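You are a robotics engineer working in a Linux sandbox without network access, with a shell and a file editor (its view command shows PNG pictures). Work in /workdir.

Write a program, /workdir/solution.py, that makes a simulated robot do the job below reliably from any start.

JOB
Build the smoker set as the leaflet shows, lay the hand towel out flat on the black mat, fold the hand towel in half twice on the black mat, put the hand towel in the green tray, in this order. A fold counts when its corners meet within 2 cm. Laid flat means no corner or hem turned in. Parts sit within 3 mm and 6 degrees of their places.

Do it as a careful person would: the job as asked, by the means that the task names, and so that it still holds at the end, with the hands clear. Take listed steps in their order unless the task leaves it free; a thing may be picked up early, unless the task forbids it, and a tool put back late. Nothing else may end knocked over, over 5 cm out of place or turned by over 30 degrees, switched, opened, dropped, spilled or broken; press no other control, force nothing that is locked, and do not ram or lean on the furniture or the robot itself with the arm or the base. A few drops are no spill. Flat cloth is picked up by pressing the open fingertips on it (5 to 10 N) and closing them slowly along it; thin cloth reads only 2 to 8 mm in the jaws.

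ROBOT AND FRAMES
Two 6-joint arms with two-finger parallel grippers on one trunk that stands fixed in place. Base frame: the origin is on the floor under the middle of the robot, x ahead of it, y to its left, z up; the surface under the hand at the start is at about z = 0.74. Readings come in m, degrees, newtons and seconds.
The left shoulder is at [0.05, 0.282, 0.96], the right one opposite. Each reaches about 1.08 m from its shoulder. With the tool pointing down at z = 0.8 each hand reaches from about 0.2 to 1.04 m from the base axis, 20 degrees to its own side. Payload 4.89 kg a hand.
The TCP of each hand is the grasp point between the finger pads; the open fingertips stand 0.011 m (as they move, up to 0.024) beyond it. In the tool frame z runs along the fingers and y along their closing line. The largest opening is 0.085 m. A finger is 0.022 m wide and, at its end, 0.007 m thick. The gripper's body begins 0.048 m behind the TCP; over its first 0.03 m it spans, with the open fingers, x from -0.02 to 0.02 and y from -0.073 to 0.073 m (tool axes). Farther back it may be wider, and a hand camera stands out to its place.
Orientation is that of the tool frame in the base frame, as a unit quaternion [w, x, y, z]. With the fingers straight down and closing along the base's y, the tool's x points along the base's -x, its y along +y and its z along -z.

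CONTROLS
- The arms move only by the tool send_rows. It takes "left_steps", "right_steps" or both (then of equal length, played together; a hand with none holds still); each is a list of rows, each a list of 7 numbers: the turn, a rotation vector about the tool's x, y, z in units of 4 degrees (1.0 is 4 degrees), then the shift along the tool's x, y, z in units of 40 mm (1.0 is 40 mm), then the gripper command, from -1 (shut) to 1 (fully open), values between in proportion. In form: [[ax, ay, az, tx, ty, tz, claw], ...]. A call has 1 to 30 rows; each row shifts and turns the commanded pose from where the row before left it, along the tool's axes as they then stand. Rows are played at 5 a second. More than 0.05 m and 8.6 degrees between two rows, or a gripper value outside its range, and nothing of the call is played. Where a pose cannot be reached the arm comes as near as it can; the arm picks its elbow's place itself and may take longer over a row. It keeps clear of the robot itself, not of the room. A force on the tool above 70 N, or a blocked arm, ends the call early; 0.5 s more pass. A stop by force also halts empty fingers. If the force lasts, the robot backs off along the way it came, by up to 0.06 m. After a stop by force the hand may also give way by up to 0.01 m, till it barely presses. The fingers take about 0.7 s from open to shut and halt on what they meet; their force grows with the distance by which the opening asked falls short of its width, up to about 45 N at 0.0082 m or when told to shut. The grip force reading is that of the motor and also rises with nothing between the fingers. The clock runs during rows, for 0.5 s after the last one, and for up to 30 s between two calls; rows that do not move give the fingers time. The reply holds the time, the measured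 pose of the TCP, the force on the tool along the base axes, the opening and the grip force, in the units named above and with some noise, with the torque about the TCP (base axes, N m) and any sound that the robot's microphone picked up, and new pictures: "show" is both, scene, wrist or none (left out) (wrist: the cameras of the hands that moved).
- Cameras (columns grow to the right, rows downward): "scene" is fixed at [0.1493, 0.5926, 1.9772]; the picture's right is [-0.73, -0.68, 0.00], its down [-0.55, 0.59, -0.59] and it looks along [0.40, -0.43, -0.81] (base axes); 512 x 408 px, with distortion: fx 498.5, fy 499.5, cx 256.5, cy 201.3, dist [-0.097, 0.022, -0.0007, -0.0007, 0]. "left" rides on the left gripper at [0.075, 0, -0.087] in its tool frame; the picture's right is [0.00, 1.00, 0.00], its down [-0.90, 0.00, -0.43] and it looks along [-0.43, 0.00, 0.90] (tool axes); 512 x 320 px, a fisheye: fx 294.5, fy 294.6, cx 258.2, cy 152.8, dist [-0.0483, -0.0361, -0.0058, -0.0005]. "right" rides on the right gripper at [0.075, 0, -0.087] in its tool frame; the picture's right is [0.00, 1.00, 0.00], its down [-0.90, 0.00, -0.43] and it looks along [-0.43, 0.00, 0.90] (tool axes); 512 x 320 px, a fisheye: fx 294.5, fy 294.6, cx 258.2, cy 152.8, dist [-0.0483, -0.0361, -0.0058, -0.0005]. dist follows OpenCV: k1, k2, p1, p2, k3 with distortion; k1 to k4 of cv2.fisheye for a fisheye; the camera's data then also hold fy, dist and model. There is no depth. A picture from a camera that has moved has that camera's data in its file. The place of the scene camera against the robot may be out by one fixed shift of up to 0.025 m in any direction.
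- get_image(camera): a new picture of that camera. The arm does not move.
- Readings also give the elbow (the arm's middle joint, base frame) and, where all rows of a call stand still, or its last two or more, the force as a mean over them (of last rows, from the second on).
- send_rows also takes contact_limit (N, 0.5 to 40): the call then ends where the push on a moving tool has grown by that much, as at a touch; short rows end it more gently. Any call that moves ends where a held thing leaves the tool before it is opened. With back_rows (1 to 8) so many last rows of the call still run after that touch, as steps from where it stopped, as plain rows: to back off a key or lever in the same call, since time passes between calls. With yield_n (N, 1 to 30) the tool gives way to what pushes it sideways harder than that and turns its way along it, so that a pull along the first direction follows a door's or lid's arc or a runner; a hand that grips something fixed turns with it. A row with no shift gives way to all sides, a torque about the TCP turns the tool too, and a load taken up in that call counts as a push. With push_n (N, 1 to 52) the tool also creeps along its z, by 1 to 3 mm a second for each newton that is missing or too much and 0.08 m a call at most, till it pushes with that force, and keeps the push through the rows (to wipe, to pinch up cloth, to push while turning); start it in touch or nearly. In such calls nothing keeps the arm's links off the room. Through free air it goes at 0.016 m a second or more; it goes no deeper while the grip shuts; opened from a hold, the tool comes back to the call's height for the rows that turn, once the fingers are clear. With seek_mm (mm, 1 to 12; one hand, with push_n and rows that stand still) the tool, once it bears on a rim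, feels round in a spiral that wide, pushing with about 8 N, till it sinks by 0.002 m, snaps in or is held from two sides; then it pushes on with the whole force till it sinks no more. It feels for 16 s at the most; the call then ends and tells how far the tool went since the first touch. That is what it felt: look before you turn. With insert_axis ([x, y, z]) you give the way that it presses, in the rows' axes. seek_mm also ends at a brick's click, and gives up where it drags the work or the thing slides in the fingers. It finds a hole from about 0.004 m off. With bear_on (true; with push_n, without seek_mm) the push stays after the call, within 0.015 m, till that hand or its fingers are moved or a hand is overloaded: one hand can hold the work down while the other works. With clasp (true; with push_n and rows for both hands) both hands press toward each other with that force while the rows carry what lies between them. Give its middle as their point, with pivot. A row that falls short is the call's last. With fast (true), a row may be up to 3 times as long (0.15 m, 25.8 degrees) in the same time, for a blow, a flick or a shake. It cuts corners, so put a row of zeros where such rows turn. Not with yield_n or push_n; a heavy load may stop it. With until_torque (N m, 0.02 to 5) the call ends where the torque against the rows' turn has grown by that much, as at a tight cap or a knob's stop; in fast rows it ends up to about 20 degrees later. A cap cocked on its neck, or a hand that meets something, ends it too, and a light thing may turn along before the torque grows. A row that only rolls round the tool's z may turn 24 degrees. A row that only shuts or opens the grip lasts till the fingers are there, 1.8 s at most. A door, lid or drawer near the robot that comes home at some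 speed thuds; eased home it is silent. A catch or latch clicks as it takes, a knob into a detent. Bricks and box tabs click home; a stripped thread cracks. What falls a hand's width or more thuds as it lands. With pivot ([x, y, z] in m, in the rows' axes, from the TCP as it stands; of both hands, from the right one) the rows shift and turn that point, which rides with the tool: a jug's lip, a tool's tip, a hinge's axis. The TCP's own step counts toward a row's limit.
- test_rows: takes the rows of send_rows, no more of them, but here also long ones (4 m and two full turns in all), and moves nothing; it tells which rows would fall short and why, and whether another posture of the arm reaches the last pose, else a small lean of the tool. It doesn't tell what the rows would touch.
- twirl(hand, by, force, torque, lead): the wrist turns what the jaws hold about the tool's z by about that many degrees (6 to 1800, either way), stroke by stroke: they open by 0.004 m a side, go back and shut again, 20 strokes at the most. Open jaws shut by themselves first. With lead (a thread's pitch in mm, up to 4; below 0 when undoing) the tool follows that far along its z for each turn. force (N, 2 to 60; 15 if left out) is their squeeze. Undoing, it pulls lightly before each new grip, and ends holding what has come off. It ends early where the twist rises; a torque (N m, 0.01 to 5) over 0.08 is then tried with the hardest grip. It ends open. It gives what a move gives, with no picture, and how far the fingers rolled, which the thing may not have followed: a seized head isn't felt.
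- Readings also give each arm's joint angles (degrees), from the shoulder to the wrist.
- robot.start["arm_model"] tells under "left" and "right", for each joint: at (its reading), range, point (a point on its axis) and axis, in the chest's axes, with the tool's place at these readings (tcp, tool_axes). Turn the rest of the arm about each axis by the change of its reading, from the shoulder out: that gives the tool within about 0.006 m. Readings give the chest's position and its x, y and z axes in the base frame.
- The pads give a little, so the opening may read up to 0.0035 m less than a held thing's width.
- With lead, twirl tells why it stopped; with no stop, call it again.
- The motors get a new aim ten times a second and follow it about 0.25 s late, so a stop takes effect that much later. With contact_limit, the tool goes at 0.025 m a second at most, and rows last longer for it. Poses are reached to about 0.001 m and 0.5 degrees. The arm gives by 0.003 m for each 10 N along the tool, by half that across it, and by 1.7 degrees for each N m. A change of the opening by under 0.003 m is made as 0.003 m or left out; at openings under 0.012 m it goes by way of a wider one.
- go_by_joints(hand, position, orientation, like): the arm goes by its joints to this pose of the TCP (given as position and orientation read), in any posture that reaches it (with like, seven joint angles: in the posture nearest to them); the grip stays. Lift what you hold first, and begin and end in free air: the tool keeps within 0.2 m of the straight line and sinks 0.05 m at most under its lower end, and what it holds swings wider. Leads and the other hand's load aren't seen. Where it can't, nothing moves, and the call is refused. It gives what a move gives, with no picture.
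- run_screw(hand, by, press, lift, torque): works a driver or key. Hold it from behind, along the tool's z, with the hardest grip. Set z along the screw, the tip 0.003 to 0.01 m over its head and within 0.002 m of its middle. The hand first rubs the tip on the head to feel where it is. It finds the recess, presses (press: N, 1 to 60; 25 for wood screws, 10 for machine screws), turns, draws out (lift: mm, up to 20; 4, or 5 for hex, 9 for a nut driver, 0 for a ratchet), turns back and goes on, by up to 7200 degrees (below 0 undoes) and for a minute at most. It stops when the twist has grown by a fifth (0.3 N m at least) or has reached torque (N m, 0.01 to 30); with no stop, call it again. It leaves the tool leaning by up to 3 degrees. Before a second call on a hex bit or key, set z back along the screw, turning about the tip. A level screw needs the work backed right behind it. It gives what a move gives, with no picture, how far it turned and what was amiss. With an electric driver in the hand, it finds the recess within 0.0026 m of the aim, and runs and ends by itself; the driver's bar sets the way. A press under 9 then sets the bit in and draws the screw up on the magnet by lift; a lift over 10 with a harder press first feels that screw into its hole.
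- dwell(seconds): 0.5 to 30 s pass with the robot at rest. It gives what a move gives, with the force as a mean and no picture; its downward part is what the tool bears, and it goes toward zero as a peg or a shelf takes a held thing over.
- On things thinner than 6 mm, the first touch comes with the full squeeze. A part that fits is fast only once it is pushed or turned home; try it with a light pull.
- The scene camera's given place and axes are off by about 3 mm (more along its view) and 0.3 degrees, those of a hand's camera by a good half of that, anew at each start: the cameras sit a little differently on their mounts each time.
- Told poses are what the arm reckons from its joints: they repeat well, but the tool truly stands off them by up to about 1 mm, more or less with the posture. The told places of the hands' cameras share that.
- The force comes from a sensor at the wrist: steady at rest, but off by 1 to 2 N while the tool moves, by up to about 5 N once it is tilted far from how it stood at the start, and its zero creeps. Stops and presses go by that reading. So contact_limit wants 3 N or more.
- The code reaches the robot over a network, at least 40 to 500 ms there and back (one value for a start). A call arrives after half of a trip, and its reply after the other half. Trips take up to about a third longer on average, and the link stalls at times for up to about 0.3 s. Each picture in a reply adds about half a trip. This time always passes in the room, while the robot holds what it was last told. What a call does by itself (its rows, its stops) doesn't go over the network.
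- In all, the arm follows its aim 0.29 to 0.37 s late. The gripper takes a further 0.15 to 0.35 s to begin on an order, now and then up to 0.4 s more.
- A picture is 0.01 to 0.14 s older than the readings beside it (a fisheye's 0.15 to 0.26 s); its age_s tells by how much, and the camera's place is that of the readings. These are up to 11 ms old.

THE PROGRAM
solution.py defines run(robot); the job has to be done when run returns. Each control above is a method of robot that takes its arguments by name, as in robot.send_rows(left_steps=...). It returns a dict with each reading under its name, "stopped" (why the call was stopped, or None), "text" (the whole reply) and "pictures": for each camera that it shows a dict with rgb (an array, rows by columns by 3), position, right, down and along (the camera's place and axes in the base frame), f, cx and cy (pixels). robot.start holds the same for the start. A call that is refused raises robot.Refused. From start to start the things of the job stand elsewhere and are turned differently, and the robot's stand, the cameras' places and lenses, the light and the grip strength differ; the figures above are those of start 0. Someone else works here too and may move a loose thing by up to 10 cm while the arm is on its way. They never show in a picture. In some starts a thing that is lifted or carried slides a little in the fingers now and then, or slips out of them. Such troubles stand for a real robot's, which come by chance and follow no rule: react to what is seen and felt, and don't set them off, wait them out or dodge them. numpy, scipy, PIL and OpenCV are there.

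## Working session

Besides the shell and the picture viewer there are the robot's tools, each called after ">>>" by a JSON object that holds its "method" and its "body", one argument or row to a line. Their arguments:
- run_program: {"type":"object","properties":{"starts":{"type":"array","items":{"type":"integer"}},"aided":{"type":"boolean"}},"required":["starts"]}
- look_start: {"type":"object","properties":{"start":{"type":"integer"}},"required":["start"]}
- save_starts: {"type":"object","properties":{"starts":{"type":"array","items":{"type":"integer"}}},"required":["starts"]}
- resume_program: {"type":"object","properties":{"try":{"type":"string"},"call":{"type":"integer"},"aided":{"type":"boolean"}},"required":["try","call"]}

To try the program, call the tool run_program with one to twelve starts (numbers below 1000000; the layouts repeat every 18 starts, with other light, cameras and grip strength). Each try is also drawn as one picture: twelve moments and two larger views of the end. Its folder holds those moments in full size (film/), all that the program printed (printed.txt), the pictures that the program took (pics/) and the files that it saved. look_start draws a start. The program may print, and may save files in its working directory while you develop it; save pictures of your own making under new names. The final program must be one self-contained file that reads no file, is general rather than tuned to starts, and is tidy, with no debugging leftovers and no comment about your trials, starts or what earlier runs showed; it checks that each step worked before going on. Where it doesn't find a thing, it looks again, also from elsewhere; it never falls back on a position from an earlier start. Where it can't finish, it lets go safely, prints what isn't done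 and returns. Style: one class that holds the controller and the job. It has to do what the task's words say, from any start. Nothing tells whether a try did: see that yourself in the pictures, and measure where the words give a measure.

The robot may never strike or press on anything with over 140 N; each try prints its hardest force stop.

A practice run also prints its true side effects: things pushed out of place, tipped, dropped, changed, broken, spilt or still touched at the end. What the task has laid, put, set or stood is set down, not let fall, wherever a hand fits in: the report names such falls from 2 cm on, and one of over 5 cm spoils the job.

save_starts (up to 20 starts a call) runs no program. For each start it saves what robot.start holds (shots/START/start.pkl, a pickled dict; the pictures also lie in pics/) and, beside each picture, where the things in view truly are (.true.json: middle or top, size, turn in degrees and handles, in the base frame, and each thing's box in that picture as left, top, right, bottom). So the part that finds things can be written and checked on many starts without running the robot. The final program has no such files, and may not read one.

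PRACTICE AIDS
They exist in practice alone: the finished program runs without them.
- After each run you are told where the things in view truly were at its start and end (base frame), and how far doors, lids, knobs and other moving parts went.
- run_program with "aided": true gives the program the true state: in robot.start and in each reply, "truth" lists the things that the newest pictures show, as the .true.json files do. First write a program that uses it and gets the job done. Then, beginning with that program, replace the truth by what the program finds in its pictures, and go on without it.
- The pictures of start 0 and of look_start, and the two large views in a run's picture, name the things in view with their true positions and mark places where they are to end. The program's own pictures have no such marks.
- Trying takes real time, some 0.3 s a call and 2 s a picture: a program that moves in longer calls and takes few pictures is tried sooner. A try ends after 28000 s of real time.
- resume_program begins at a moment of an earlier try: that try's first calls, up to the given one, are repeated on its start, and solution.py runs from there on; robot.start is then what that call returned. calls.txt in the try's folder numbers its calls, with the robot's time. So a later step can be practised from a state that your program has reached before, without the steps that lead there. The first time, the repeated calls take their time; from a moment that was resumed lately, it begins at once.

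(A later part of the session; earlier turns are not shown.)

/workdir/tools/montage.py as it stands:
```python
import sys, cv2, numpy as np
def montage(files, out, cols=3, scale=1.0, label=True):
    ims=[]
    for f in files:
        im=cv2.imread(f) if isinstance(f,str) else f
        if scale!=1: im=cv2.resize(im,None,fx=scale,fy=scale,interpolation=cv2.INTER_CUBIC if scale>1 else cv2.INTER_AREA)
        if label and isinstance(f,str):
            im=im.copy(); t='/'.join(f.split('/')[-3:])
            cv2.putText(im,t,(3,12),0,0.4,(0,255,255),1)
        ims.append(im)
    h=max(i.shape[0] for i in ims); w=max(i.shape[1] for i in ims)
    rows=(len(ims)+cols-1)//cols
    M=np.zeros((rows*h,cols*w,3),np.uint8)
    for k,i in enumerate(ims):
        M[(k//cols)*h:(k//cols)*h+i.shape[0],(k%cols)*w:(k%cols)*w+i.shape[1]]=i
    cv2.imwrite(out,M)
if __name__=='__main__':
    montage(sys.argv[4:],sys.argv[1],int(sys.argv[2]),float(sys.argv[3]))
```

```bash
cd /workdir; sed -n 301,570p src/40_towel.py
```

```text
            outward = unit(tip["at"] - other["at"])
            hem = tip["at"] + 0.018 * (tip["inward"] - across * (across @ tip["inward"]))
            poses[hand] = self.pinch_pose(hand, hem, across, LAY_BITE, outward)
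            if poses[hand] is None or poses[hand][1][:2, 0] @ outward < 0:
                return None
        shut = {hand: (pose[3], pose[1]) for hand, pose in poses.items()}
        tips = {hand: position + tip_length(0) * frame[:, 2] for hand, (position, frame) in shut.items()}
        room = min(self.arms_apart(poses), self.room_along(self.waypoints([shut, *self.lifting(tips)], 0.04, shut)))
        return poses if room > 0.038 else None

    def choose_pair(self, towel, noise, misses):
        """Pinch poses for the two points of the towel most likely to be the ends of one hem; or None."""
        choices = []
        for first, second in itertools.combinations(self.towel_tips(towel["outline"]), 2):
            line = first["at"] - second["at"]
            length = np.linalg.norm(line)
            normal = unit(line[::-1] * [-1, 1])
            sides = (towel["body"] - first["at"]) @ normal
            beyond = min((sides > 0.01).mean(), (sides < -0.01).mean())
            missed = sum(np.linalg.norm(tip["at"] - point) < 0.03 for point in misses for tip in (first, second))
            worth = (first["corner"] + second["corner"] + 0.8 * np.exp(-0.5 * ((length - TOWEL + 0.01) / 0.035) ** 2)
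                     - 3 * beyond - 10 * max(length - 0.29, 0) - 0.4 * missed + self.random.normal(0, noise))
            worth += 0.2 * abs(unit(line) @ heading(self.mat_yaw + 90))
            if line @ heading(self.mat_yaw + 90) < 0:
                first, second = second, first
            if 0.16 < length < 0.31:
                choices.append((worth, first, second, normal * np.sign(sides.mean())))
        ranked = sorted(choices, key=lambda choice: -choice[0])
        return next(filter(None, (self.pair_poses(*choice[1:]) for choice in ranked)), None)

    def held_edge(self, ahead, height, width, lean=0.0):
        """Poses of both hands holding an edge of the towel across the mat."""
        middle = max(0, width - 0.27) / 3
        return self.cloth_poses({hand: (self.on_mat(ahead, middle + SIDE[hand] * width / 2), height, self.mat_yaw - 90 * SIDE[hand])
                                 for hand in HANDS}, lean, self.mat_yaw)

    def hang_and_lay(self, poses, misses):
        """Lifts the towel by two points, pulls the edge between them taut and lays it out from the far side."""
        holding = self.pinch(poses)
        tips = {hand: self.fingertips(hand)[:2] for hand in HANDS}
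        misses += [tips[hand] for hand in HANDS if hand not in holding]
        if len(holding) < 2 or not self.move(*self.lifting(tips), step=0.035) or not all(map(self.holds_cloth, HANDS)):
            return self.set_cloth_down(HANDS)
        self.move(self.held_edge(0.03, 0.32, 0.32), step=0.005, contact_limit=3)
        width = np.linalg.norm((self.fingertips("left") - self.fingertips("right"))[:2]) - 0.006
        if self.holds_cloth("left") and (width > 0.3 or not self.holds_cloth("right")):
            self.move({"right": (None, None, OPEN)}, {"rows": 5})
            self.rest("right")
            return self.trail_towel()
        free, end = TOWEL - LAY_BITE[0], LAY_BITE[0] - 0.144
        path = ((0.165, free - 0.012, 10), (0.125, free - 0.025, 12), (0.07, free - 0.07, 18), (-0.01, 0.1, 26),
                (end + 0.025, 0.028, 35), (end, 0.011, 35))
        legs = [{**self.held_edge(ahead, height, width, lean), "step": 0.018} for ahead, height, lean in path]
        if self.move(self.held_edge(0.17, free + 0.03, width, 10), {"rows": 3}, *legs, step=0.025):
            self.let_go(HANDS, -heading(self.mat_yaw), 0.025)
        else:
            self.set_cloth_down(HANDS)

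    def spread_towel(self, centre):
        """Works on the towel until it lies flat and square on the mat. Returns the rectangle that fits it."""
        best, stuck, near_misses, trails, misses, last = 0.0, 0, 0, 0, [], None
        for _ in range(36):
            towel = self.look_at_towel(centre)
            shape = self.towel_rectangle(towel)
            if self.lies_flat(shape) and self.on_the_mat(towel, -0.002) and abs(shape["yaw"] - self.mat_yaw) < 15:
                if self.lies_flat(shape, 0.0015 * near_misses):
                    return shape
                near_misses += 1
            if last is not None and np.linalg.norm(towel["centre"] - last) > 0.03:
                misses.clear()
            stuck = 0 if towel["area"] > best + 0.003 else stuck + 1
            best, last, centre = max(best, towel["area"]), towel["centre"], self.mat
            spread, off = towel["area"] / TOWEL ** 2, np.linalg.norm(towel["centre"] - self.mat)
            poses = None
            if off < 0.17 and (spread > 0.8 or spread > 0.36 and stuck % 3 < 2):
                poses = self.choose_pair(towel, (0.1 if spread < 0.85 else 0.03) * min(stuck, 4), misses)
            if poses is not None:
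                self.hang_and_lay(poses, misses)
            elif off > 0.17 and self.beside(towel["centre"], "tray") > 0.03:
                centre = self.drag_towel(towel, misses)
            else:
                side, inset = heading(self.mat_yaw + 135 + 90 * trails), 0.022 * (spread < 0.5 and not misses)
                trails += 1
                if self.take_a_corner(towel, side / 2, "left", misses, inset) is None:
                    centre = towel["centre"]
                else:
                    self.trail_towel()
        raise RuntimeError("the towel would not lie flat on the mat")

    # ------------------------------------------------------------------ folding

    def fold_over(self, shape, direction, hands, thickness, landing):
        """Takes the edge that lies against a direction and lays it on the opposite one, shifted by landing."""
        length, width = np.abs(axes(bearing(direction)) @ axes(shape["yaw"]).T) @ shape["size"]
        outward = {hand: heading(shape["yaw"] + 90 * SIDE[hand]) for hand in hands}
        lanes = {hand: shape["centre"] + outward[hand] * (width / 2 - 0.02) * (len(hands) - 1) for hand in hands}
        poses = {hand: self.pinch_pose(hand, lanes[hand] - direction * length / 2, direction, FOLD_BITE,
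                                       outward[hand] if len(hands) == 2 else heading(180)) for hand in hands}
        if None in poses.values():
            return
        span = length / 2 - FOLD_BITE[0]
        legs = []
        for angle in range(20, 181, 20):
            along, height = -span * np.cos(np.radians(angle)), 0.65 * span * np.sin(np.radians(angle))
            spots = {}
            for hand in hands:
                yaw = self.yaw_of(poses[hand][1])
                spots[hand] = (lanes[hand] + along * direction + landing * angle / 180, height + thickness + 0.007,
                               yaw + wrap(bearing(direction) - 90 - yaw, 180) * angle / 180)
            legs.append(self.cloth_poses(spots, 35 * max(0, angle - 60) / 120, bearing(-direction)))
        if (len(self.pinch(poses, thickness + 0.004)) == len(hands) and self.move(*legs, step=0.02)
                and all(map(self.holds_cloth, hands))):
            self.let_go(hands, direction, 0.03)
        else:
            self.set_cloth_down(hands)

    def fold_once(self, shape, way, hands, thickness, landing):
        """Folds the towel in half toward a way in its own frame. Returns its rectangle if it is seen folded so."""
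        half = shape["size"] * np.where(way, 0.5, 1)
        for _ in range(3):
            own = axes(shape["yaw"])
            self.fold_over(shape, way @ own, hands, thickness, landing @ own)
            towel = self.look_at_towel(shape["centre"] + 0.06 * way @ own, thickness + 0.006)
            before, shape = shape, self.towel_rectangle(towel)
            if not self.on_the_mat(towel, 0.008) or shape["misfit"] > 0.02:
                return None
            if np.abs(shape["size"] - half).max() < 0.014:
                return shape
            if np.abs(shape["size"] - before["size"]).max() > 0.005 or shape["misfit"] > before["misfit"] + 0.003:
                return None
        return None

    def fold_towel(self, shape, limit):
        """Folds the flat towel twice. Returns its rectangle if the corners are seen to meet within a limit.

        The corners are numbered from the bottom of the pile. The second fold pushes the third one out beyond the
        fourth, so the first fold lays its layer a little the other way.
        """
        under = [self.look_at_corner(shape, side, 0.006) for side in (1, -1)]
        shape = self.fold_once(shape, np.array([-1, 0]), HANDS, 0.004, np.array([-0.005, 0.005]))
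        if shape is None:
            return None
        over = [self.look_at_corner(shape, side, 0.01) for side in (1, -1)]
        if any(points is None for points in under + over):
            return None
        own, middle = axes(shape["yaw"]), shape["centre"]
        first, fourth = ((points[1:].mean(0) - middle) @ own.T + [0.0025, 0] for points in under)
        second, third = ((points[0] - middle) @ own.T - 0.001 for points in over)
        self.note("ENDS", (second - first) * 1000, (third - fourth) * 1000)
        if max(span_of([first, second]), span_of([third, fourth])) > limit - 0.003:
            return None
        ahead = np.clip(0.0014 + 0.53 * (first[0] - (3 * fourth[0] + third[0]) / 4), -0.008, 0.008)
        left = np.clip(0.009 - 0.8 * ahead + first[1] - shape["size"][1] / 2, -0.004, 0.012)
        shape = self.fold_once(shape, np.array([0, 1]), ["left"], 0.008, np.array([ahead, left]))
        pile = shape and self.look_at_corner(shape, 1, 0.018)
        if pile is None:
            return None
        top, near, outer = (pile - middle) @ own.T
        third = np.array([top[0] + third[0] - fourth[0] + 0.003, outer[1]])
        self.note("PILE", (np.array([second, third, top, near, outer]) - first) * 1000, span_of([first, second, third, top, near, outer]) * 1000)
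        layers_show = top[1] + 0.003 < outer[1] < first[1] + limit - 0.003
        return shape if layers_show and span_of([first, second, third, top, near, outer]) < limit else None

    # ------------------------------------------------------------------ putting the towel in the tray

    @staticmethod
    def open_corner(shape):
        """Where the four corners of the twice folded towel lie, and the way from there to its middle."""
        return shape["centre"] + (shape["size"] / 2 * [-1, 1]) @ axes(shape["yaw"]), heading(shape["yaw"] - 45)

    def locate_tray(self):
        """Makes sure of the tray's place, searching for it if need be."""
        spots = [self.on_mat(*spot) for spot in ((0.15, 0.33), (-0.02, 0.36), (0.15, 0.5), (0.1, 0.15))]
        for spot in [self.places["tray"]] * ("tray" in self.places) + spots:
            pictures = [self.look({"left": self.view_pose("left", at(spot, self.table), 0.4, self.mat_yaw + swing)})[0]
                        for swing in (-45, 0)]
            tray = self.find_tray(pictures)
            if tray is not None:
                self.places["tray"] = tray
                return
        raise RuntimeError("the green tray was not found")

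    def lift_by_corners(self, shape):
        """Grips the four corners of the folded towel, with the fingers on the mat to either side, and lifts it."""
        corner, inward = self.open_corner(shape)
        frame = downward(bearing(inward))
        position = at(corner + CORNER_GRIP * inward, self.table + MAT_THICKNESS + tip_length(OPEN))
        if min(self.hand_clearance(position, frame, OPEN) - 0.004, self.reaches("left", position, frame) - 0.5) < 0:
            return False
        shut = position + (tip_length(0) - tip_length(OPEN)) * UP
        lifts = [{"left": self.cloth_pose("left", corner + along * inward, height, frame)}
                 for along, height in ((0.04, 0.06), (0.08, 0.13), (0.13, 0.21))]
        return self.pinch({"left": (position, frame, OPEN, shut)}, 0.003) and self.move(*lifts, step=0.015)

    def trailing(self, place, floor):
        """Legs that trail the towel, hanging by its corners, down along the diagonal of a square place."""
        way, end = heading(self.mat_yaw + wrap(place[3] - self.mat_yaw, 90) - 45), CORNER_GRIP - 0.093
        path = ((0.06, 0.21), (0.06, 0.15), (0.025, 0.115), (-0.02, 0.07), (end + 0.015, 0.03), (end, 0.006))
        return [{"left": self.cloth_pose("left", place[:2] + way * along, height + floor, downward(bearing(way)))}
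                for along, height in path]

    def put_in_tray(self, shape):
        """Carries the folded towel to the tray and lays it in. False if it could not be lifted."""
        if not self.lift_by_corners(shape):
            self.set_cloth_down(["left"])
            return False
        self.move(self.trailing(self.places["tray"], TRAY_FLOOR)[0], {"rows": 2}, step=0.02)
        tray = self.find_tray([self.snap("left")])
        if tray is not None and np.linalg.norm(tray[:2] - self.places["tray"][:2]) > 0.015:
            self.places["tray"] = tray
        *legs, last = self.trailing(self.places["tray"], TRAY_FLOOR)
        if self.move(*legs, step=0.01):
            self.move(last, step=0.005, contact_limit=6)
        self.let_go(["left"], np.zeros(2), 0.06)
        return True

    def lies_folded_in_tray(self, limit):
        """Whether the towel is seen inside the tray, a quarter of its size, its corners within a limit."""
        tray = self.places["tray"]
        towel = self.look_at_towel(tray[:2], 0.016)
        shape = self.towel_rectangle(towel)
        if not within(towel["outline"], tray[:2], tray[3], TRAY).all() or np.abs(shape["size"] - 0.136).max() > 0.014:
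            return False
        pile = self.look_at_corner(shape, 1, 0.018)
        self.note("INTRAY", [] if pile is None else (pile - pile[0]) @ axes(shape["yaw"]).T * 1000, -1 if pile is None else span_of(pile) * 1000)
        return pile is not None and span_of(pile) < limit

    # ------------------------------------------------------------------ the job

    def put_towel_away(self):
        """Lays the towel out, folds it and puts it in the tray; starts over whenever the corners come out apart."""
        centre = self.on_mat(-0.07, 0.3)
        for limit in np.linspace(0.0175, 0.019, TOWEL_TRIES):
            self.left_to_do = STEPS[1:]
            shape, centre = self.spread_towel(centre), self.mat
            self.left_to_do = STEPS[2:]
            shape = self.fold_towel(shape, limit)
            if shape is None:
                continue
            self.left_to_do = STEPS[3:]
            self.locate_tray()
            if self.put_in_tray(shape):
                centre = self.places["tray"][:2]
                if self.lies_folded_in_tray(limit + 0.001):
                    return
        raise RuntimeError("the towel's corners did not stay within 2 cm of each other")

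    def let_go_safely(self):
        """Sets down whatever the hands hold and parks them."""
        for hand in HANDS:
            if self.gap[hand] == 0:
                self.let_go_of_load(hand, min(self.opening(hand) + 0.015, OPEN))
        if self.mat is not None:
            self.rest(*HANDS)

    def run(self):
        try:
            self.survey()
            self.build_smoker()
            self.put_towel_away()
            print("Done: the smoker set is built and the folded hand towel lies in the green tray.")
        except (RuntimeError, self.robot.Refused) as reason:
            print(f"Not done: {'; '.join(self.left_to_do)}. Stopped because {reason}.")
        finally:
            self.let_go_safely()
```

```bash
cd /workdir; ls runs | tail -16; for s in 108 109 110 112 113 115 116 118 120 121 122 124; do echo == $s; grep -hE "^(ENDS|PILE|INTRAY|STEP fold2)" runs/015_start$s/log.txt | cut -c1-170; done
```

```text
014_start84
014_start86
014_start87
014_start88
015_start108
015_start109
015_start110
015_start112
015_start113
015_start115
015_start116
015_start118
015_start120
015_start121
015_start122
015_start124
== 108
ENDS [7.51, 4.05] [0.96, 3.74]
STEP fold2 [-0.0003, 0.0052]
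PILE [[7.51, 4.05], [4.71, 10.28], [0.74, -1.06], [4.07, 9.98], [4.36, 10.28]] 12.01
INTRAY [[0.0, 0.0], [-0.05, 9.25], [0.25, 9.55]] 9.55
== 109
ENDS [10.38, 6.46] [1.71, 2.34]
STEP fold2 [-0.001, 0.0036]
PILE [[10.38, 6.46], [5.4, 16.09], [0.69, 1.43], [1.37, 3.19], [8.49, 16.09]] 18.19
ENDS [-2.46, 3.81] [-1.18, 4.24]
STEP fold2 [0.0008, 0.0023]
PILE [[-2.46, 3.81], [5.41, 3.52], [3.59, -6.74], [-1.3, 3.22], [-1.0, 3.52]] 12.16
INTRAY [[0.0, 0.0], [0.7, 10.5], [0.75, 10.55]] 10.58
== 110
== 112
ENDS [7.42, 4.67] [-8.13, 2.44]
STEP fold2 [-0.0017, 0.0034]
PILE [[7.42, 4.67], [1.2, 8.92], [6.33, -4.6], [3.11, 8.86], [3.41, 8.92]] 14.45
INTRAY [[0.0, 0.0], [0.2, 13.5], [0.75, 13.8]] 13.82
== 113
ENDS [5.38, 6.08] [-0.45, 7.31]
STEP fold2 [0.0017, 0.0036]
PILE [[5.38, 6.08], [6.24, 4.62], [3.7, -8.94], [-1.03, -1.39], [3.08, 4.62]] 15.11
INTRAY [[0.0, 0.0], [-7.8, 5.75], [-2.5, 12.3]] 12.55
== 115
ENDS [-1.36, 5.76] [-5.59, 4.01]
STEP fold2 [-0.001, -0.0002]
PILE [[-1.36, 5.76], [-0.72, 12.25], [1.87, 3.46], [0.51, 12.45], [0.31, 12.25]] 12.46
INTRAY [[0.0, 0.0], [1.2, 9.5], [1.0, 9.3]] 9.58
== 116
ENDS [4.06, 6.42] [-3.29, 6.04]
STEP fold2 [0.0009, -0.0009]
PILE [[4.06, 6.42], [3.61, 6.56], [3.9, -7.19], [-1.3, 6.26], [-1.0, 6.56]] 14.59
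INTRAY [[0.0, 0.0], [-3.55, 10.75], [-2.75, 11.8]] 12.12
== 118
ENDS [12.86, 3.7] [5.49, 3.93]
STEP fold2 [0.0021, 0.0049]
PILE [[12.86, 3.7], [7.99, -0.42], [-0.49, -9.97], [-2.78, -0.47], [-2.73, -0.42]] 19.11
ENDS [6.57, -3.8] [-0.24, -2.02]
STEP fold2 [0.0011, 0.0081]
PILE [[6.57, -3.8], [4.56, 1.01], [1.8, -13.29], [-1.24, -0.29], [1.06, 1.01]] 14.57
INTRAY [[0.0, 0.0], [-2.8, 16.75], [2.25, 19.55]] 19.68
ENDS [8.56, 5.25] [6.66, 6.37]
STEP fold2 [0.0015, 0.0038]
PILE [[8.56, 5.25], [7.24, 5.43], [-2.42, -10.25], [-0.88, -0.26], [10.97, 5.43]] 20.62
ENDS [5.65, 9.92] [5.67, 7.38]
STEP fold2 [-0.0025, 0.0041]
PILE [[5.65, 9.92], [7.31, 8.46], [-1.36, -12.16], [0.73, 0.85], [6.71, 8.46]] 23.17
ENDS [5.6, 7.08] [4.92, 5.9]
STEP fold2 [-0.0009, 0.0047]
PILE [[5.6, 7.08], [7.72, 5.48], [-0.2, -11.1], [1.18, 0.4], [5.95, 5.48]] 19.09
ENDS [1.62, 8.29] [7.27, 7.81]
STEP fold2 [0.0012, 0.0023]
PILE [[1.62, 8.29], [12.44, 7.32], [2.17, -9.2], [-1.42, -0.12], [3.56, 7.32]] 19.45
ENDS [22.67, 7.4] [10.08, 5.72]
ENDS [11.27, 7.35] [8.57, 3.14]
STEP fold2 [0.0, 0.0036]
PILE [[11.27, 7.35], [14.01, 4.05], [2.44, -10.24], [0.17, -0.23], [9.48, 4.05]] 19.67
ENDS [8.56, 6.91] [4.35, 2.43]
STEP fold2 [0.0003, 0.0041]
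PILE [[8.56, 6.91], [7.09, 5.83], [-0.26, -10.73], [0.68, 0.77], [8.72, 5.83]] 19.72
ENDS [9.01, 5.43] [1.6, 4.24]
STEP fold2 [-0.0001, 0.0051]
PILE [[9.01, 5.43], [8.39, 8.01], [3.79, -8.95], [0.46, -0.36], [7.72, 8.01]] 17.57
INTRAY [[0.0, 0.0], [1.2, 12.5], [3.0, 13.3]] 13.63
== 120
ENDS [9.77, 3.63] [-0.12, 0.89]
STEP fold2 [0.0017, 0.004]
PILE [[9.77, 3.63], [5.61, 6.19], [2.73, -8.36], [1.88, 3.38], [2.91, 6.19]] 14.83
INTRAY [[0.0, 0.0], [3.95, 16.25], [3.75, 16.05]] 16.72
== 121
ENDS [8.4, 3.04] [-6.36, 5.29]
STEP fold2 [-0.0017, 0.0049]
PILE [[8.4, 3.04], [-2.66, 8.0], [0.69, -5.8], [0.5, 7.95], [0.8, 8.0]] 14.2
INTRAY [[0.0, 0.0], [-1.55, 12.75], [-1.5, 12.8]] 12.89
== 122
ENDS [18.75, 6.13] [5.11, 2.43]
ENDS [16.25, 10.47] [5.78, 3.81]
ENDS [11.52, 5.21] [2.56, 6.57]
STEP fold2 [0.0, 0.007]
PILE [[11.52, 5.21], [13.93, 4.0], [8.38, -24.81], [2.92, -0.23], [7.78, 4.0]] 30.19
ENDS [16.02, 1.36] [-1.62, 7.48]
ENDS [10.89, 7.64] [4.78, 4.52]
STEP fold2 [0.0003, 0.0036]
PILE [[10.89, 7.64], [0.73, 2.64], [-7.06, -13.81], [-1.28, 0.02], [4.74, 2.64]] 27.96
ENDS [16.64, 6.89] [7.6, 5.8]
ENDS [6.35, 6.75] [4.04, 5.99]
STEP fold2 [0.0, 0.004]
PILE [[6.35, 6.75], [3.86, 3.98], [-3.18, -13.13], [1.95, 0.4], [7.23, 3.98]] 22.04
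ENDS [12.47, -3.23] [10.08, 8.27]
STEP fold2 [-0.0004, 0.0058]
PILE [[12.47, -3.23], [14.55, 4.38], [1.46, -11.34], [2.51, -0.6], [9.85, 4.38]] 20.46
ENDS [-16.29, -1.64] [-5.45, 9.38]
ENDS [-0.57, 5.77] [1.29, 6.18]
STEP fold2 [0.0033, 0.0034]
PILE [[-0.57, 5.77], [1.36, 1.98], [-2.94, -13.82], [-4.5, 2.18], [-4.7, 1.98]] 19.73
ENDS [-6.95, -0.8] [-9.1, 8.29]
STEP fold2 [0.0024, -0.0016]
PILE [[-6.95, -0.8], [-3.04, 10.77], [3.06, -16.37], [-9.02, 10.97], [-9.22, 10.77]] 29.9
ENDS [9.69, 6.72] [6.53, 3.78]
STEP fold2 [0.002, 0.0046]
PILE [[9.69, 6.72], [8.22, 3.5], [-1.31, -13.26], [0.97, 0.47], [6.03, 3.5]] 22.81
== 124
ENDS [-5.11, 3.45] [-9.02, 3.8]
STEP fold2 [0.0003, 0.0031]
PILE [[-5.11, 3.45], [-2.82, 8.2], [3.2, -9.6], [-2.82, 2.41], [-0.0, 8.2]] 18.8
ENDS [11.96, 2.02] [-5.5, 1.96]
STEP fold2 [0.0007, 0.0037]
PILE [[11.96, 2.02], [-2.85, 6.49], [-0.34, -11.33], [0.54, 6.44], [0.59, 6.49]] 18.16
ENDS [8.4, -0.95] [-9.32, -2.71]
STEP fold2 [0.0017, 0.0053]
PILE [[8.4, -0.95], [-2.92, 13.87], [3.41, -2.72], [-7.16, -3.82], [1.14, 13.87]] 19.54
ENDS [-9.5, -2.91] [-22.6, 1.05]
ENDS [-3.25, 4.25] [-7.47, 3.72]
STEP fold2 [-0.0008, 0.0034]
PILE [[-3.25, 4.25], [-2.09, 10.08], [2.37, -4.23], [1.6, 10.27], [1.4, 10.08]] 14.98
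INTRAY [[0.0, 0.0], [-6.05, 10.25], [-6.25, 10.05]] 11.9
```

```bash
cd /workdir; cat tools/tscore.py; cd tools; python3 tscore.py 013 015 | tail -30
```

```text
import re,glob,sys,collections,numpy as np
S=collections.defaultdict(list); D=collections.defaultdict(list)
for d in sorted(sum([glob.glob('/workdir/runs/'+a+'_start*') for a in sys.argv[1:]],[])):
    L=[l for l in open(d+'/log.txt') if not l.startswith(' #')]
    for l,n in zip(L,L[1:]+['']):
        m=re.match(r'MEASURE (\w+) pic \[(.*?)\] (\w+) .*\] (-?[\d.]+) TRUE (.*)',l)
        if m and m.group(1)!='board' and m.group(3)=='True':
            t=eval(m.group(5)); tilted=bool(t and t[3]>8)
            kind='seat' if n.startswith('SITS') else 'loose' if ',' in m.group(2) else 'hover'
            S[m.group(1),kind,tilted].append((float(m.group(4)),d[-3:]))
        m=re.match(r'DEPTH (\w+) \[.*?\] (-?[\d.]+)',l)
        if m: D[m.group(1)].append((float(m.group(2)),d[-3:]))
for k in sorted(S):
    v=sorted(S[k]); print(k,len(v),'low',' '.join('%.2f:%s'%x for x in v[:5]),'med %.2f max %.2f'%(v[len(v)//2][0],v[-1][0]))
for k in D:
    v=sorted(D[k]); print('DEPTH',k,len(v),' '.join('%.1f:%s'%x for x in v[:4]),'med',v[len(v)//2][0],' '.join('%.1f:%s'%x for x in v[-4:]))
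('basket', 'loose', False) 34 low 0.27:110 0.29:110 0.30:110 0.30:110 0.30:110 med 0.53 max 0.59
('basket', 'seat', False) 22 low 0.46:116 0.46:t68 0.53:t61 0.56:108 0.56:112 med 0.58 max 0.65
('coaster', 'hover', False) 24 low 0.50:109 0.51:108 0.51:t54 0.51:t71 0.52:112 med 0.53 max 0.59
('coaster', 'loose', False) 24 low 0.49:t69 0.53:120 0.54:108 0.54:110 0.54:115 med 0.57 max 0.62
('coaster', 'seat', False) 24 low 0.28:116 0.56:110 0.56:118 0.57:120 0.57:t64 med 0.61 max 0.68
('dish', 'hover', False) 23 low 0.50:113 0.55:115 0.56:t59 0.57:t59 0.58:108 med 0.60 max 0.64
('dish', 'loose', False) 23 low 0.61:120 0.61:t61 0.61:t68 0.62:115 0.64:t58 med 0.66 max 0.68
('dish', 'seat', False) 22 low 0.58:120 0.58:t68 0.59:115 0.59:122 0.59:t56 med 0.61 max 0.65
('glass', 'hover', False) 24 low 0.62:122 0.65:t61 0.65:t68 0.66:t71 0.68:108 med 0.74 max 0.79
('glass', 'loose', False) 24 low 0.61:t69 0.64:t68 0.64:t71 0.68:t54 0.69:108 med 0.71 max 0.76
('glass', 'seat', False) 24 low 0.44:116 0.55:t68 0.60:110 0.60:122 0.60:t69 med 0.64 max 0.69
('lid', 'hover', False) 23 low 0.43:115 0.44:120 0.47:108 0.47:109 0.47:t59 med 0.50 max 0.59
('lid', 'loose', False) 24 low 0.34:120 0.35:115 0.37:108 0.39:121 0.40:t61 med 0.45 max 0.50
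('lid', 'seat', False) 21 low 0.38:116 0.38:120 0.40:122 0.41:t58 0.41:t61 med 0.45 max 0.50
('stone', 'hover', False) 24 low 0.42:110 0.42:120 0.42:t71 0.44:115 0.46:t61 med 0.50 max 0.60
('stone', 'loose', False) 24 low 0.46:120 0.49:t66 0.50:108 0.51:t56 0.52:115 med 0.56 max 0.66
('stone', 'seat', False) 24 low 0.58:t59 0.59:116 0.59:118 0.61:113 0.63:t71 med 0.65 max 0.71
('tin', 'hover', False) 22 low 0.46:109 0.49:t71 0.50:113 0.50:120 0.52:122 med 0.58 max 0.65
('tin', 'loose', False) 21 low 0.49:118 0.49:t59 0.50:115 0.51:t61 0.52:108 med 0.53 max 0.59
('tin', 'seat', False) 22 low 0.53:t68 0.54:t59 0.56:t66 0.57:113 0.57:t58 med 0.61 max 0.66
('top', 'hover', False) 27 low 0.45:120 0.46:115 0.46:122 0.47:118 0.47:121 med 0.50 max 0.56
('top', 'loose', False) 27 low 0.51:t61 0.52:t69 0.53:115 0.53:t68 0.53:t71 med 0.57 max 0.60
('top', 'seat', False) 24 low 0.45:116 0.55:108 0.55:110 0.55:t61 0.55:t68 med 0.58 max 0.63
DEPTH coaster 23 -0.4:113 -0.3:t56 -0.3:t70 -0.2:t58 med -0.0 0.3:118 0.3:120 0.3:121 1.9:115
DEPTH glass 24 -3.9:116 -0.4:113 -0.3:t56 -0.2:t66 med 0.1 0.2:t69 0.4:t58 0.4:t59 0.9:t71
DEPTH top 24 -3.8:116 -0.7:113 -0.7:t68 -0.2:t54 med -0.0 0.3:124 0.3:118 0.5:110 5.5:t62
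DEPTH basket 22 -3.7:116 -1.2:121 -0.9:t66 -0.8:112 med -0.1 0.1:118 0.3:t62 0.3:120 0.4:t56
DEPTH lid 23 -4.0:116 -1.4:t59 -1.0:121 -0.8:108 med -0.1 0.2:115 0.2:120 0.3:112 0.3:t68
DEPTH tin 37 -1.2:t58 -0.8:124 -0.6:113 -0.5:t62 med 0.2 6.9:108 6.9:t71 7.0:116 7.0:t71
DEPTH dish 26 -0.3:t56 -0.2:113 -0.1:112 -0.1:121 med 0.2 1.5:108 4.9:t70 6.1:t70 7.1:t58
```

```bash
cd /workdir; cat tools/tfall2.py; ls runs/ | sed 's/_start.*//' | uniq -c | tr '\n' ' '; for d in runs/01[345]_start*; do echo $d $(grep -c '^FALLEN ' $d/log.txt) $(grep -c '^FOUND' $d/log.txt) $(grep -c '^RIGHTING' $d/log.txt) $(grep -ciE 'left the|leaves|slip' $d/log.txt); done
```

```text
import sys,time
sys.path.insert(0,'/workdir/tools')
from off import *
from multiprocessing import Pool
def one(a):
    d,k=a; e=events(d)[k]; j=job(0); setenv(j,e); name=e['name']; t=e['truth'][FULL[name]]
    pics=[load(j,d,n) for n in e['pics']]; c=np.array(t['centre'][:2])
    if e['tag']=='fsearch':
        t0=time.process_time(); spots=j.odd_spots([j.without_known(p) for p in pics],16); out=[]
        j.note=lambda *a:out.append(a[2])
        def stop(*a): raise StopIteration
        j.close_look=stop
        try: j.find_fallen(name,pics)
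        except StopIteration: pass
        dist=np.linalg.norm(spots-c,axis=1)
        return f"{d[-2:]} S {name} tilt {t['tilt']} spotrank {dist.argmin()} {dist.min()*1000:.0f}mm fits "+' '.join(f"{f[0]:.2f}{'*' if np.linalg.norm(np.array(f[1:3])-c)<.02 else ''}" for f in out[0])+f" cpu {time.process_time()-t0:.0f}"
    pics=[j.without_known(p) for p in pics]; old=e['fit']
    _,spot,tilt,tw=j.fit_fallen(name,pics,old[1],RESTING_TILTS[name],range(0,360,12),0.002)
    sc,spot,tilt,tw=j.fit_fallen(name,pics,spot,[tilt],range(tw-9,tw+10,3),0.0007)
    return f"{d[-2:]}   F {name} true tilt {t['tilt']} old {old[0]:.2f} d{np.linalg.norm(old[1]-c)*1000:.0f} new {sc:.2f} d{np.linalg.norm(spot-c)*1000:.0f} tilt {tilt}"
if __name__=='__main__':
    todo=[]
    for d in sorted(glob.glob('/workdir/runs/014_*')):
        ev=events(d); seen=set()
        for k,e in enumerate(ev):
            if e['tag']==sys.argv[1]:
                t=e['truth'][FULL[e['name']]]; key=(e['name'],tuple(t['centre']),tuple(np.round(e['fit'][1]/0.04)) if e['tag']=='fallen' else 0)
                if key not in seen: seen.add(key); todo.append((d,k))
    with Pool(2) as p:
        for r in p.imap(one,todo): print(r,flush=True)
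      1 002       2 003       1 004       8 005       1 006      12 007      12 009      12 010      12 011      12 012      12 013      12 014      12 015 runs/013_start54 0 6 0 5
runs/013_start56 0 3 0 2
runs/013_start58 0 2 0 0
runs/013_start59 0 3 0 2
runs/013_start61 0 3 0 1
runs/013_start62 0 2 0 2
runs/013_start64 0 3 0 1
runs/013_start66 0 2 0 2
runs/013_start68 0 3 0 1
runs/013_start69 0 6 0 6
runs/013_start70 0 2 0 2
runs/013_start71 0 3 0 0
runs/014_start72 1 3 1 0
runs/014_start73 1 4 1 0
runs/014_start75 6 14 8 0
runs/014_start76 25 21 3 0
runs/014_start77 6 10 5 0
runs/014_start79 5 10 7 0
runs/014_start80 5 11 7 0
runs/014_start81 1 4 1 0
runs/014_start84 1 3 1 0
runs/014_start86 3 4 1 0
runs/014_start87 31 22 6 0
runs/014_start88 3 6 4 0
runs/015_start108 0 2 0 1
runs/015_start109 0 3 0 0
runs/015_start110 1 4 1 1
runs/015_start112 0 3 0 0
runs/015_start113 0 2 0 0
runs/015_start115 0 2 0 0
runs/015_start116 0 2 0 1
runs/015_start118 0 2 0 1
runs/015_start120 0 2 0 1
runs/015_start121 0 3 0 0
runs/015_start122 0 2 0 8
runs/015_start124 0 2 0 8
```

```bash
cd /workdir; grep -vE "^ #" runs/015_start110/log.txt | sed -n '/PLAN basket/,$p' | cut -c1-190 | head -40; echo; grep -nE "left the|leaves|slip" runs/015_start110/log.txt runs/015_start116/log.txt | cut -c1-330; echo; grep -vE "^ #" runs/015_start116/log.txt | sed -n '/PLAN coaster/,/PLAN stone/p' | cut -c1-190 | head -40
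```

```text
PLAN basket [(10, 0.0), (1, 0.0)]
MEASURE basket pic [39, 40] True [0.7682, -0.1978, 0.74, 0.0] moved [-1.3, -0.5, 0.0] 0.57 TRUE None
PLAN basket [(10, 0.0), (1, 0.0)]
MEASURE basket pic [41] True [0.7689, -0.1969, 0.74, 0.0] moved [0.7, 0.9, 0.0] 0.46 TRUE None
MEASURE board pic [42] True [0.8637, -0.3264, 0.74, 91.6625] moved [0.0, 0.3, 0.0] 0.54 TRUE None
MEASURE board pic [43] True [0.8628, -0.3267, 0.74, 91.5875] moved [-0.9, -0.3, 0.0] 0.56 TRUE None
MEASURE board pic [44] True [0.8631, -0.3265, 0.74, 91.5125] moved [0.3, 0.2, 0.0] 0.53 TRUE None
CAL True [0.66, -0.05, -1.79] [0.8631, -0.3266, 0.74, 91.6125]
MEASURE basket pic [45, 46] False [0.8631, -0.3266, 0.85, -88.3875] moved [0.0, 0.0, 0.0] 0.15 TRUE None
FOUND [47, 48, 49, 50, 51, 52] {'basket': None, 'lid': [0.655, -0.228, 0.74, 0.0], 'tin': [0.628, -0.567, 0.74, 0.0], 'dish': [0.738, -0.502, 0.74, 0.0]}
FOUND [53, 54, 55, 56, 57, 58] {'basket': None, 'lid': [0.653, -0.228, 0.74, 0.0], 'tin': [0.627, -0.566, 0.74, 0.0], 'dish': [0.737, -0.502, 0.74, 0.0]}
FALLEN? basket [[0.44, 0.79, -0.27], [0.15, 0.92, -0.59], [0.12, 0.61, -0.54], [0.1, 1.11, -0.32]]
FALLENTRUE [59, 60, 61] None
FALLEN basket 0.43 [789.68, -268.28] 180.0 -9.0
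RIGHTING basket 33.6 21.0 -30.0 -105.0 55.0 [0.73, -0.05, 0.74, 0.0] [0.26, 0.96, -0.09]
PLAN basket [(20, 0.0), (2, 0.0)]
MEASURE basket pic [62, 63] True [0.7309, -0.0559, 0.742, 0.0] moved [-3.3, -8.1, 0.0] 0.30 TRUE None
PLAN basket [(20, 0.0), (2, 0.0)]
MEASURE basket pic [64] False [0.7309, -0.0559, 0.742, 0.0] moved [0.0, 0.0, 0.0] 0.08 TRUE None
PLAN basket [(20, 0.0), (2, 0.0)]
MEASURE basket pic [65, 66] True [0.7307, -0.0553, 0.742, 0.0] moved [-0.1, 0.6, 0.0] 0.27 TRUE None
PLAN basket [(20, 0.0), (2, 0.0)]
MEASURE basket pic [67] False [0.7307, -0.0553, 0.742, 0.0] moved [0.0, 0.0, 0.0] 0.07 TRUE None
PLAN basket [(20, 0.0), (2, 0.0)]
MEASURE basket pic [68, 69] True [0.7312, -0.0561, 0.742, 0.0] moved [0.5, -0.8, 0.0] 0.31 TRUE None
PLAN basket [(20, 0.0), (2, 0.0)]
MEASURE basket pic [70] False [0.7312, -0.0561, 0.742, 0.0] moved [0.0, 0.0, 0.0] 0.10 TRUE None
PLAN basket [(20, 0.0), (2, 0.0)]
MEASURE basket pic [71, 72] True [0.7305, -0.0578, 0.742, 0.0] moved [-0.7, -1.7, 0.0] 0.33 TRUE None
PLAN basket [(20, 0.0), (2, 0.0)]
MEASURE basket pic [73] False [0.7305, -0.0578, 0.742, 0.0] moved [0.0, 0.0, 0.0] 0.10 TRUE None
PLAN basket [(20, 0.0), (2, 0.0)]
MEASURE basket pic [74, 75] True [0.7306, -0.0556, 0.742, 0.0] moved [0.1, 2.2, 0.0] 0.30 TRUE None
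PLAN basket [(20, 0.0), (2, 0.0)]
MEASURE basket pic [76] False [0.7306, -0.0556, 0.742, 0.0] moved [0.0, 0.0, 0.0] 0.04 TRUE None
PLAN basket [(20, 0.0), (2, 0.0)]
MEASURE basket pic [77, 78] True [0.7309, -0.056, 0.742, 0.0] moved [0.3, -0.4, 0.0] 0.29 TRUE None
PLAN basket [(20, 0.0), (2, 0.0)]
MEASURE basket pic [79] False [0.7309, -0.056, 0.742, 0.0] moved [0.0, 0.0, 0.0] 0.06 TRUE None
PLAN basket [(20, 0.0), (2, 0.0)]

runs/015_start110/log.txt:142: #100 t 235.9 22  r [0.7869, -0.224, 0.8301] F[-0.1, 0.2, -0.5] g0.0147 stopped in row 8 (right hand): the held thing left the tool; the commanded pose is now the  rt3
runs/015_start116/log.txt:53: #39 t 81.9 16  r [0.6993, -0.2124, 0.797] F[-0.3, -0.1, 0.1] g0.0 stopped in row 14 (right hand): the held thing left the tool; the commanded pose is now th  rt5

PLAN coaster [(10, 0.0), (6, 0.0)]
MEASURE coaster pic [18, 19] True [0.5723, -0.2077, 0.74, 0.0] moved [0.1, 3.0, 0.0] 0.56 TRUE None
PLAN coaster [(10, 0.0), (6, 0.0)]
MEASURE coaster pic [20] True [0.5726, -0.2076, 0.74, 0.0] moved [0.3, 0.2, 0.0] 0.53 TRUE None
MEASURE board pic [21] True [0.7095, -0.2122, 0.74, 96.325] moved [0.5, 0.0, 0.0] 0.54 TRUE None
MEASURE board pic [22] True [0.7094, -0.2123, 0.74, 96.475] moved [-0.1, -0.2, 0.0] 0.59 TRUE None
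MEASURE board pic [23] True [0.7092, -0.2119, 0.74, 96.325] moved [-0.1, 0.5, 0.0] 0.57 TRUE None
CAL True [0.84, 0.99, -2.0] [0.7093, -0.212, 0.74, 96.35]
MEASURE board pic [24, 25] True [0.7093, -0.212, 0.74, 96.0875] moved [0.0, 0.0, 0.0] 0.56 TRUE None
MEASURE coaster pic [24, 25] True [0.7092, -0.2121, 0.748, -83.65] moved [-0.1, -0.1, 0.0] 0.28 TRUE None
SITS coaster [-0.08, -0.15, 0.0] 0.26
PLAN glass [(20, 0.0), (6, 0.0)]
MEASURE glass pic [26, 27] True [0.4781, -0.1478, 0.74, 0.0] moved [0.2, 2.5, 0.0] 0.70 TRUE None
PLAN glass [(20, 0.0), (6, 0.0)]
MEASURE glass pic [28] True [0.4782, -0.1475, 0.74, 0.0] moved [0.2, 0.3, 0.0] 0.75 TRUE None
MEASURE board pic [29] True [0.7092, -0.2121, 0.74, 96.3875] moved [-0.1, -0.1, 0.0] 0.55 TRUE None
DEPTH glass [0.0, 0.0] -3.9 12.0 [-0.8, -0.3, 0.0] [0.06, -0.07, -0.02]
MEASURE glass pic [30, 31] True [0.7096, -0.2118, 0.752, -83.9125] moved [0.3, 0.2, 0.0] 0.44 TRUE None
SITS glass [0.3, 0.23, 0.0] 0.0
PLAN stone [(1, 0.0), (6, 0.0)]
```

```bash
cd /workdir; cat tools/off.py; cat tools/dryfall.py | head -50
```

```text
import sys,json,pickle,glob,types
sys.path.insert(0,'/workdir'); sys.path.insert(0,'/workdir/tools')
import numpy as np, cv2
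from montage import montage
import main; from main import *
def truth(s):
    return {t['name']:t for c in('scene','left','right') for t in json.load(open(f'/workdir/shots/{s%18}/pics/000_{c}.true.json'))['things']}
def job(s):
    r=types.SimpleNamespace(start=pickle.load(open(f'/workdir/shots/{s%18}/start.pkl','rb')))
    return Job(r)
def pic(j,png,gap=0.085):
    """develop a saved picture; the tool pose is reckoned back from the camera's"""
    p=json.load(open(png[:-4]+'.json')); p['rgb']=cv2.imread(png)[...,::-1].copy(); cam=png.split('_')[-1][:-4]
    if cam!='scene':
        C=np.array([p['right'],p['down'],p['along']]).T; T=np.array([[0,1,0],[-0.9031,0,-0.4295],[-0.4295,0,0.9031]]).T
        R=Rotation.from_matrix(C@T.T); x,y,z,w=R.as_quat()
        j.state=dict(j.state); j.state[cam+'_orientation']=[w,x,y,z]; j.state[cam+'_position']=np.array(p['position'])-R.as_matrix()@CAMERA_AT; j.state[cam+'_finger_gap']=gap
    return j.develop(cam,p)
def bgr(c): return np.clip(c,0,255).astype(np.uint8)[...,::-1].copy()
def events(d):
    f=open(d+'/events.pkl','rb'); out=[]
    while True:
        try: out.append(pickle.load(f))
        except EOFError: return out
def load(j,d,n,mount=None):
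    r=pickle.load(open(f'{d}/p{n:03d}.pkl','rb')); j.state=r['state']
    if r['camera'] in HANDS: j.mount[r['camera']]=r['mount'][:3] if mount is None else mount
    p=j.develop(r['camera'],r['raw']); p['id']=n; p['truth']=r['truth']; p['call']=r['call']; return p
def setenv(j,ev):
    for k,v in ev['env'].items(): setattr(j,k,v)
FULL={'coaster':'copper coaster','glass':'small whisky glass','stone':'grey chilling stone','top':'oak smoker top','basket':'steel chip basket','lid':'walnut smoker lid','tin':'red oak chip tin','dish':'blue almond dish','board':'slate serving board'}
import sys; sys.argv=sys.argv[:1]
from dry import *
rng=np.random.default_rng(1)
for s in (1,14,16):
  for name in PROFILES:
    for tilt in RESTING_TILTS[name]:
        j0=job(s); f=Fake(j0.state); j=J(f); f.j=j; T=truth(s); t0=time.time()
        j.mat=np.array(T['black mat']['top'][:2]); j.mat_yaw=0.0; j.table_near=-0.195; j.table_left=0.47
        v=np.arange(-1,0.6,0.004); j.stands=(v,np.where((v>-0.29)&(v<0.186)|(v<-0.59),0.173,9.0))
        for n,m in {**FULL,'tray':'green tray'}.items():
            t=T.get(m) or dict(centre=j.mat+[0.17,0.32],yaw=0); j.places[n]=np.array([*t['centre'][:2],0.74,t['yaw'] if n in('board','stone','tin','tray') else 0.0])
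        for n in PARTS:
            if n==name: break
            j.seated.append(n)
        j.follow_board(); p=j.places.pop(name); j.rest('left'); j.stage=name
        axis=turn(UP,rng.uniform(0,360))@turn([0,1,0],tilt)@UP; foot=resting_foot(name,p[:3],axis)
        def note(tag,n,w,y1,l1,y2,l2,pl,ax): f.width=w/1000; print('%s%d:%d,%d>%d,%d t%d'%(n[:3],tilt,y1,l1,y2,l2,np.degrees(np.arccos(min(1,ax[2])))),end=' ')
        j.note=note
        try: j.turn_over(name,foot,axis,90 if tilt==180 else 0); print(f.bad or '',end='| ')
        except RuntimeError as e: print(name,tilt,'NOROOM',end='| ')
  print()
```

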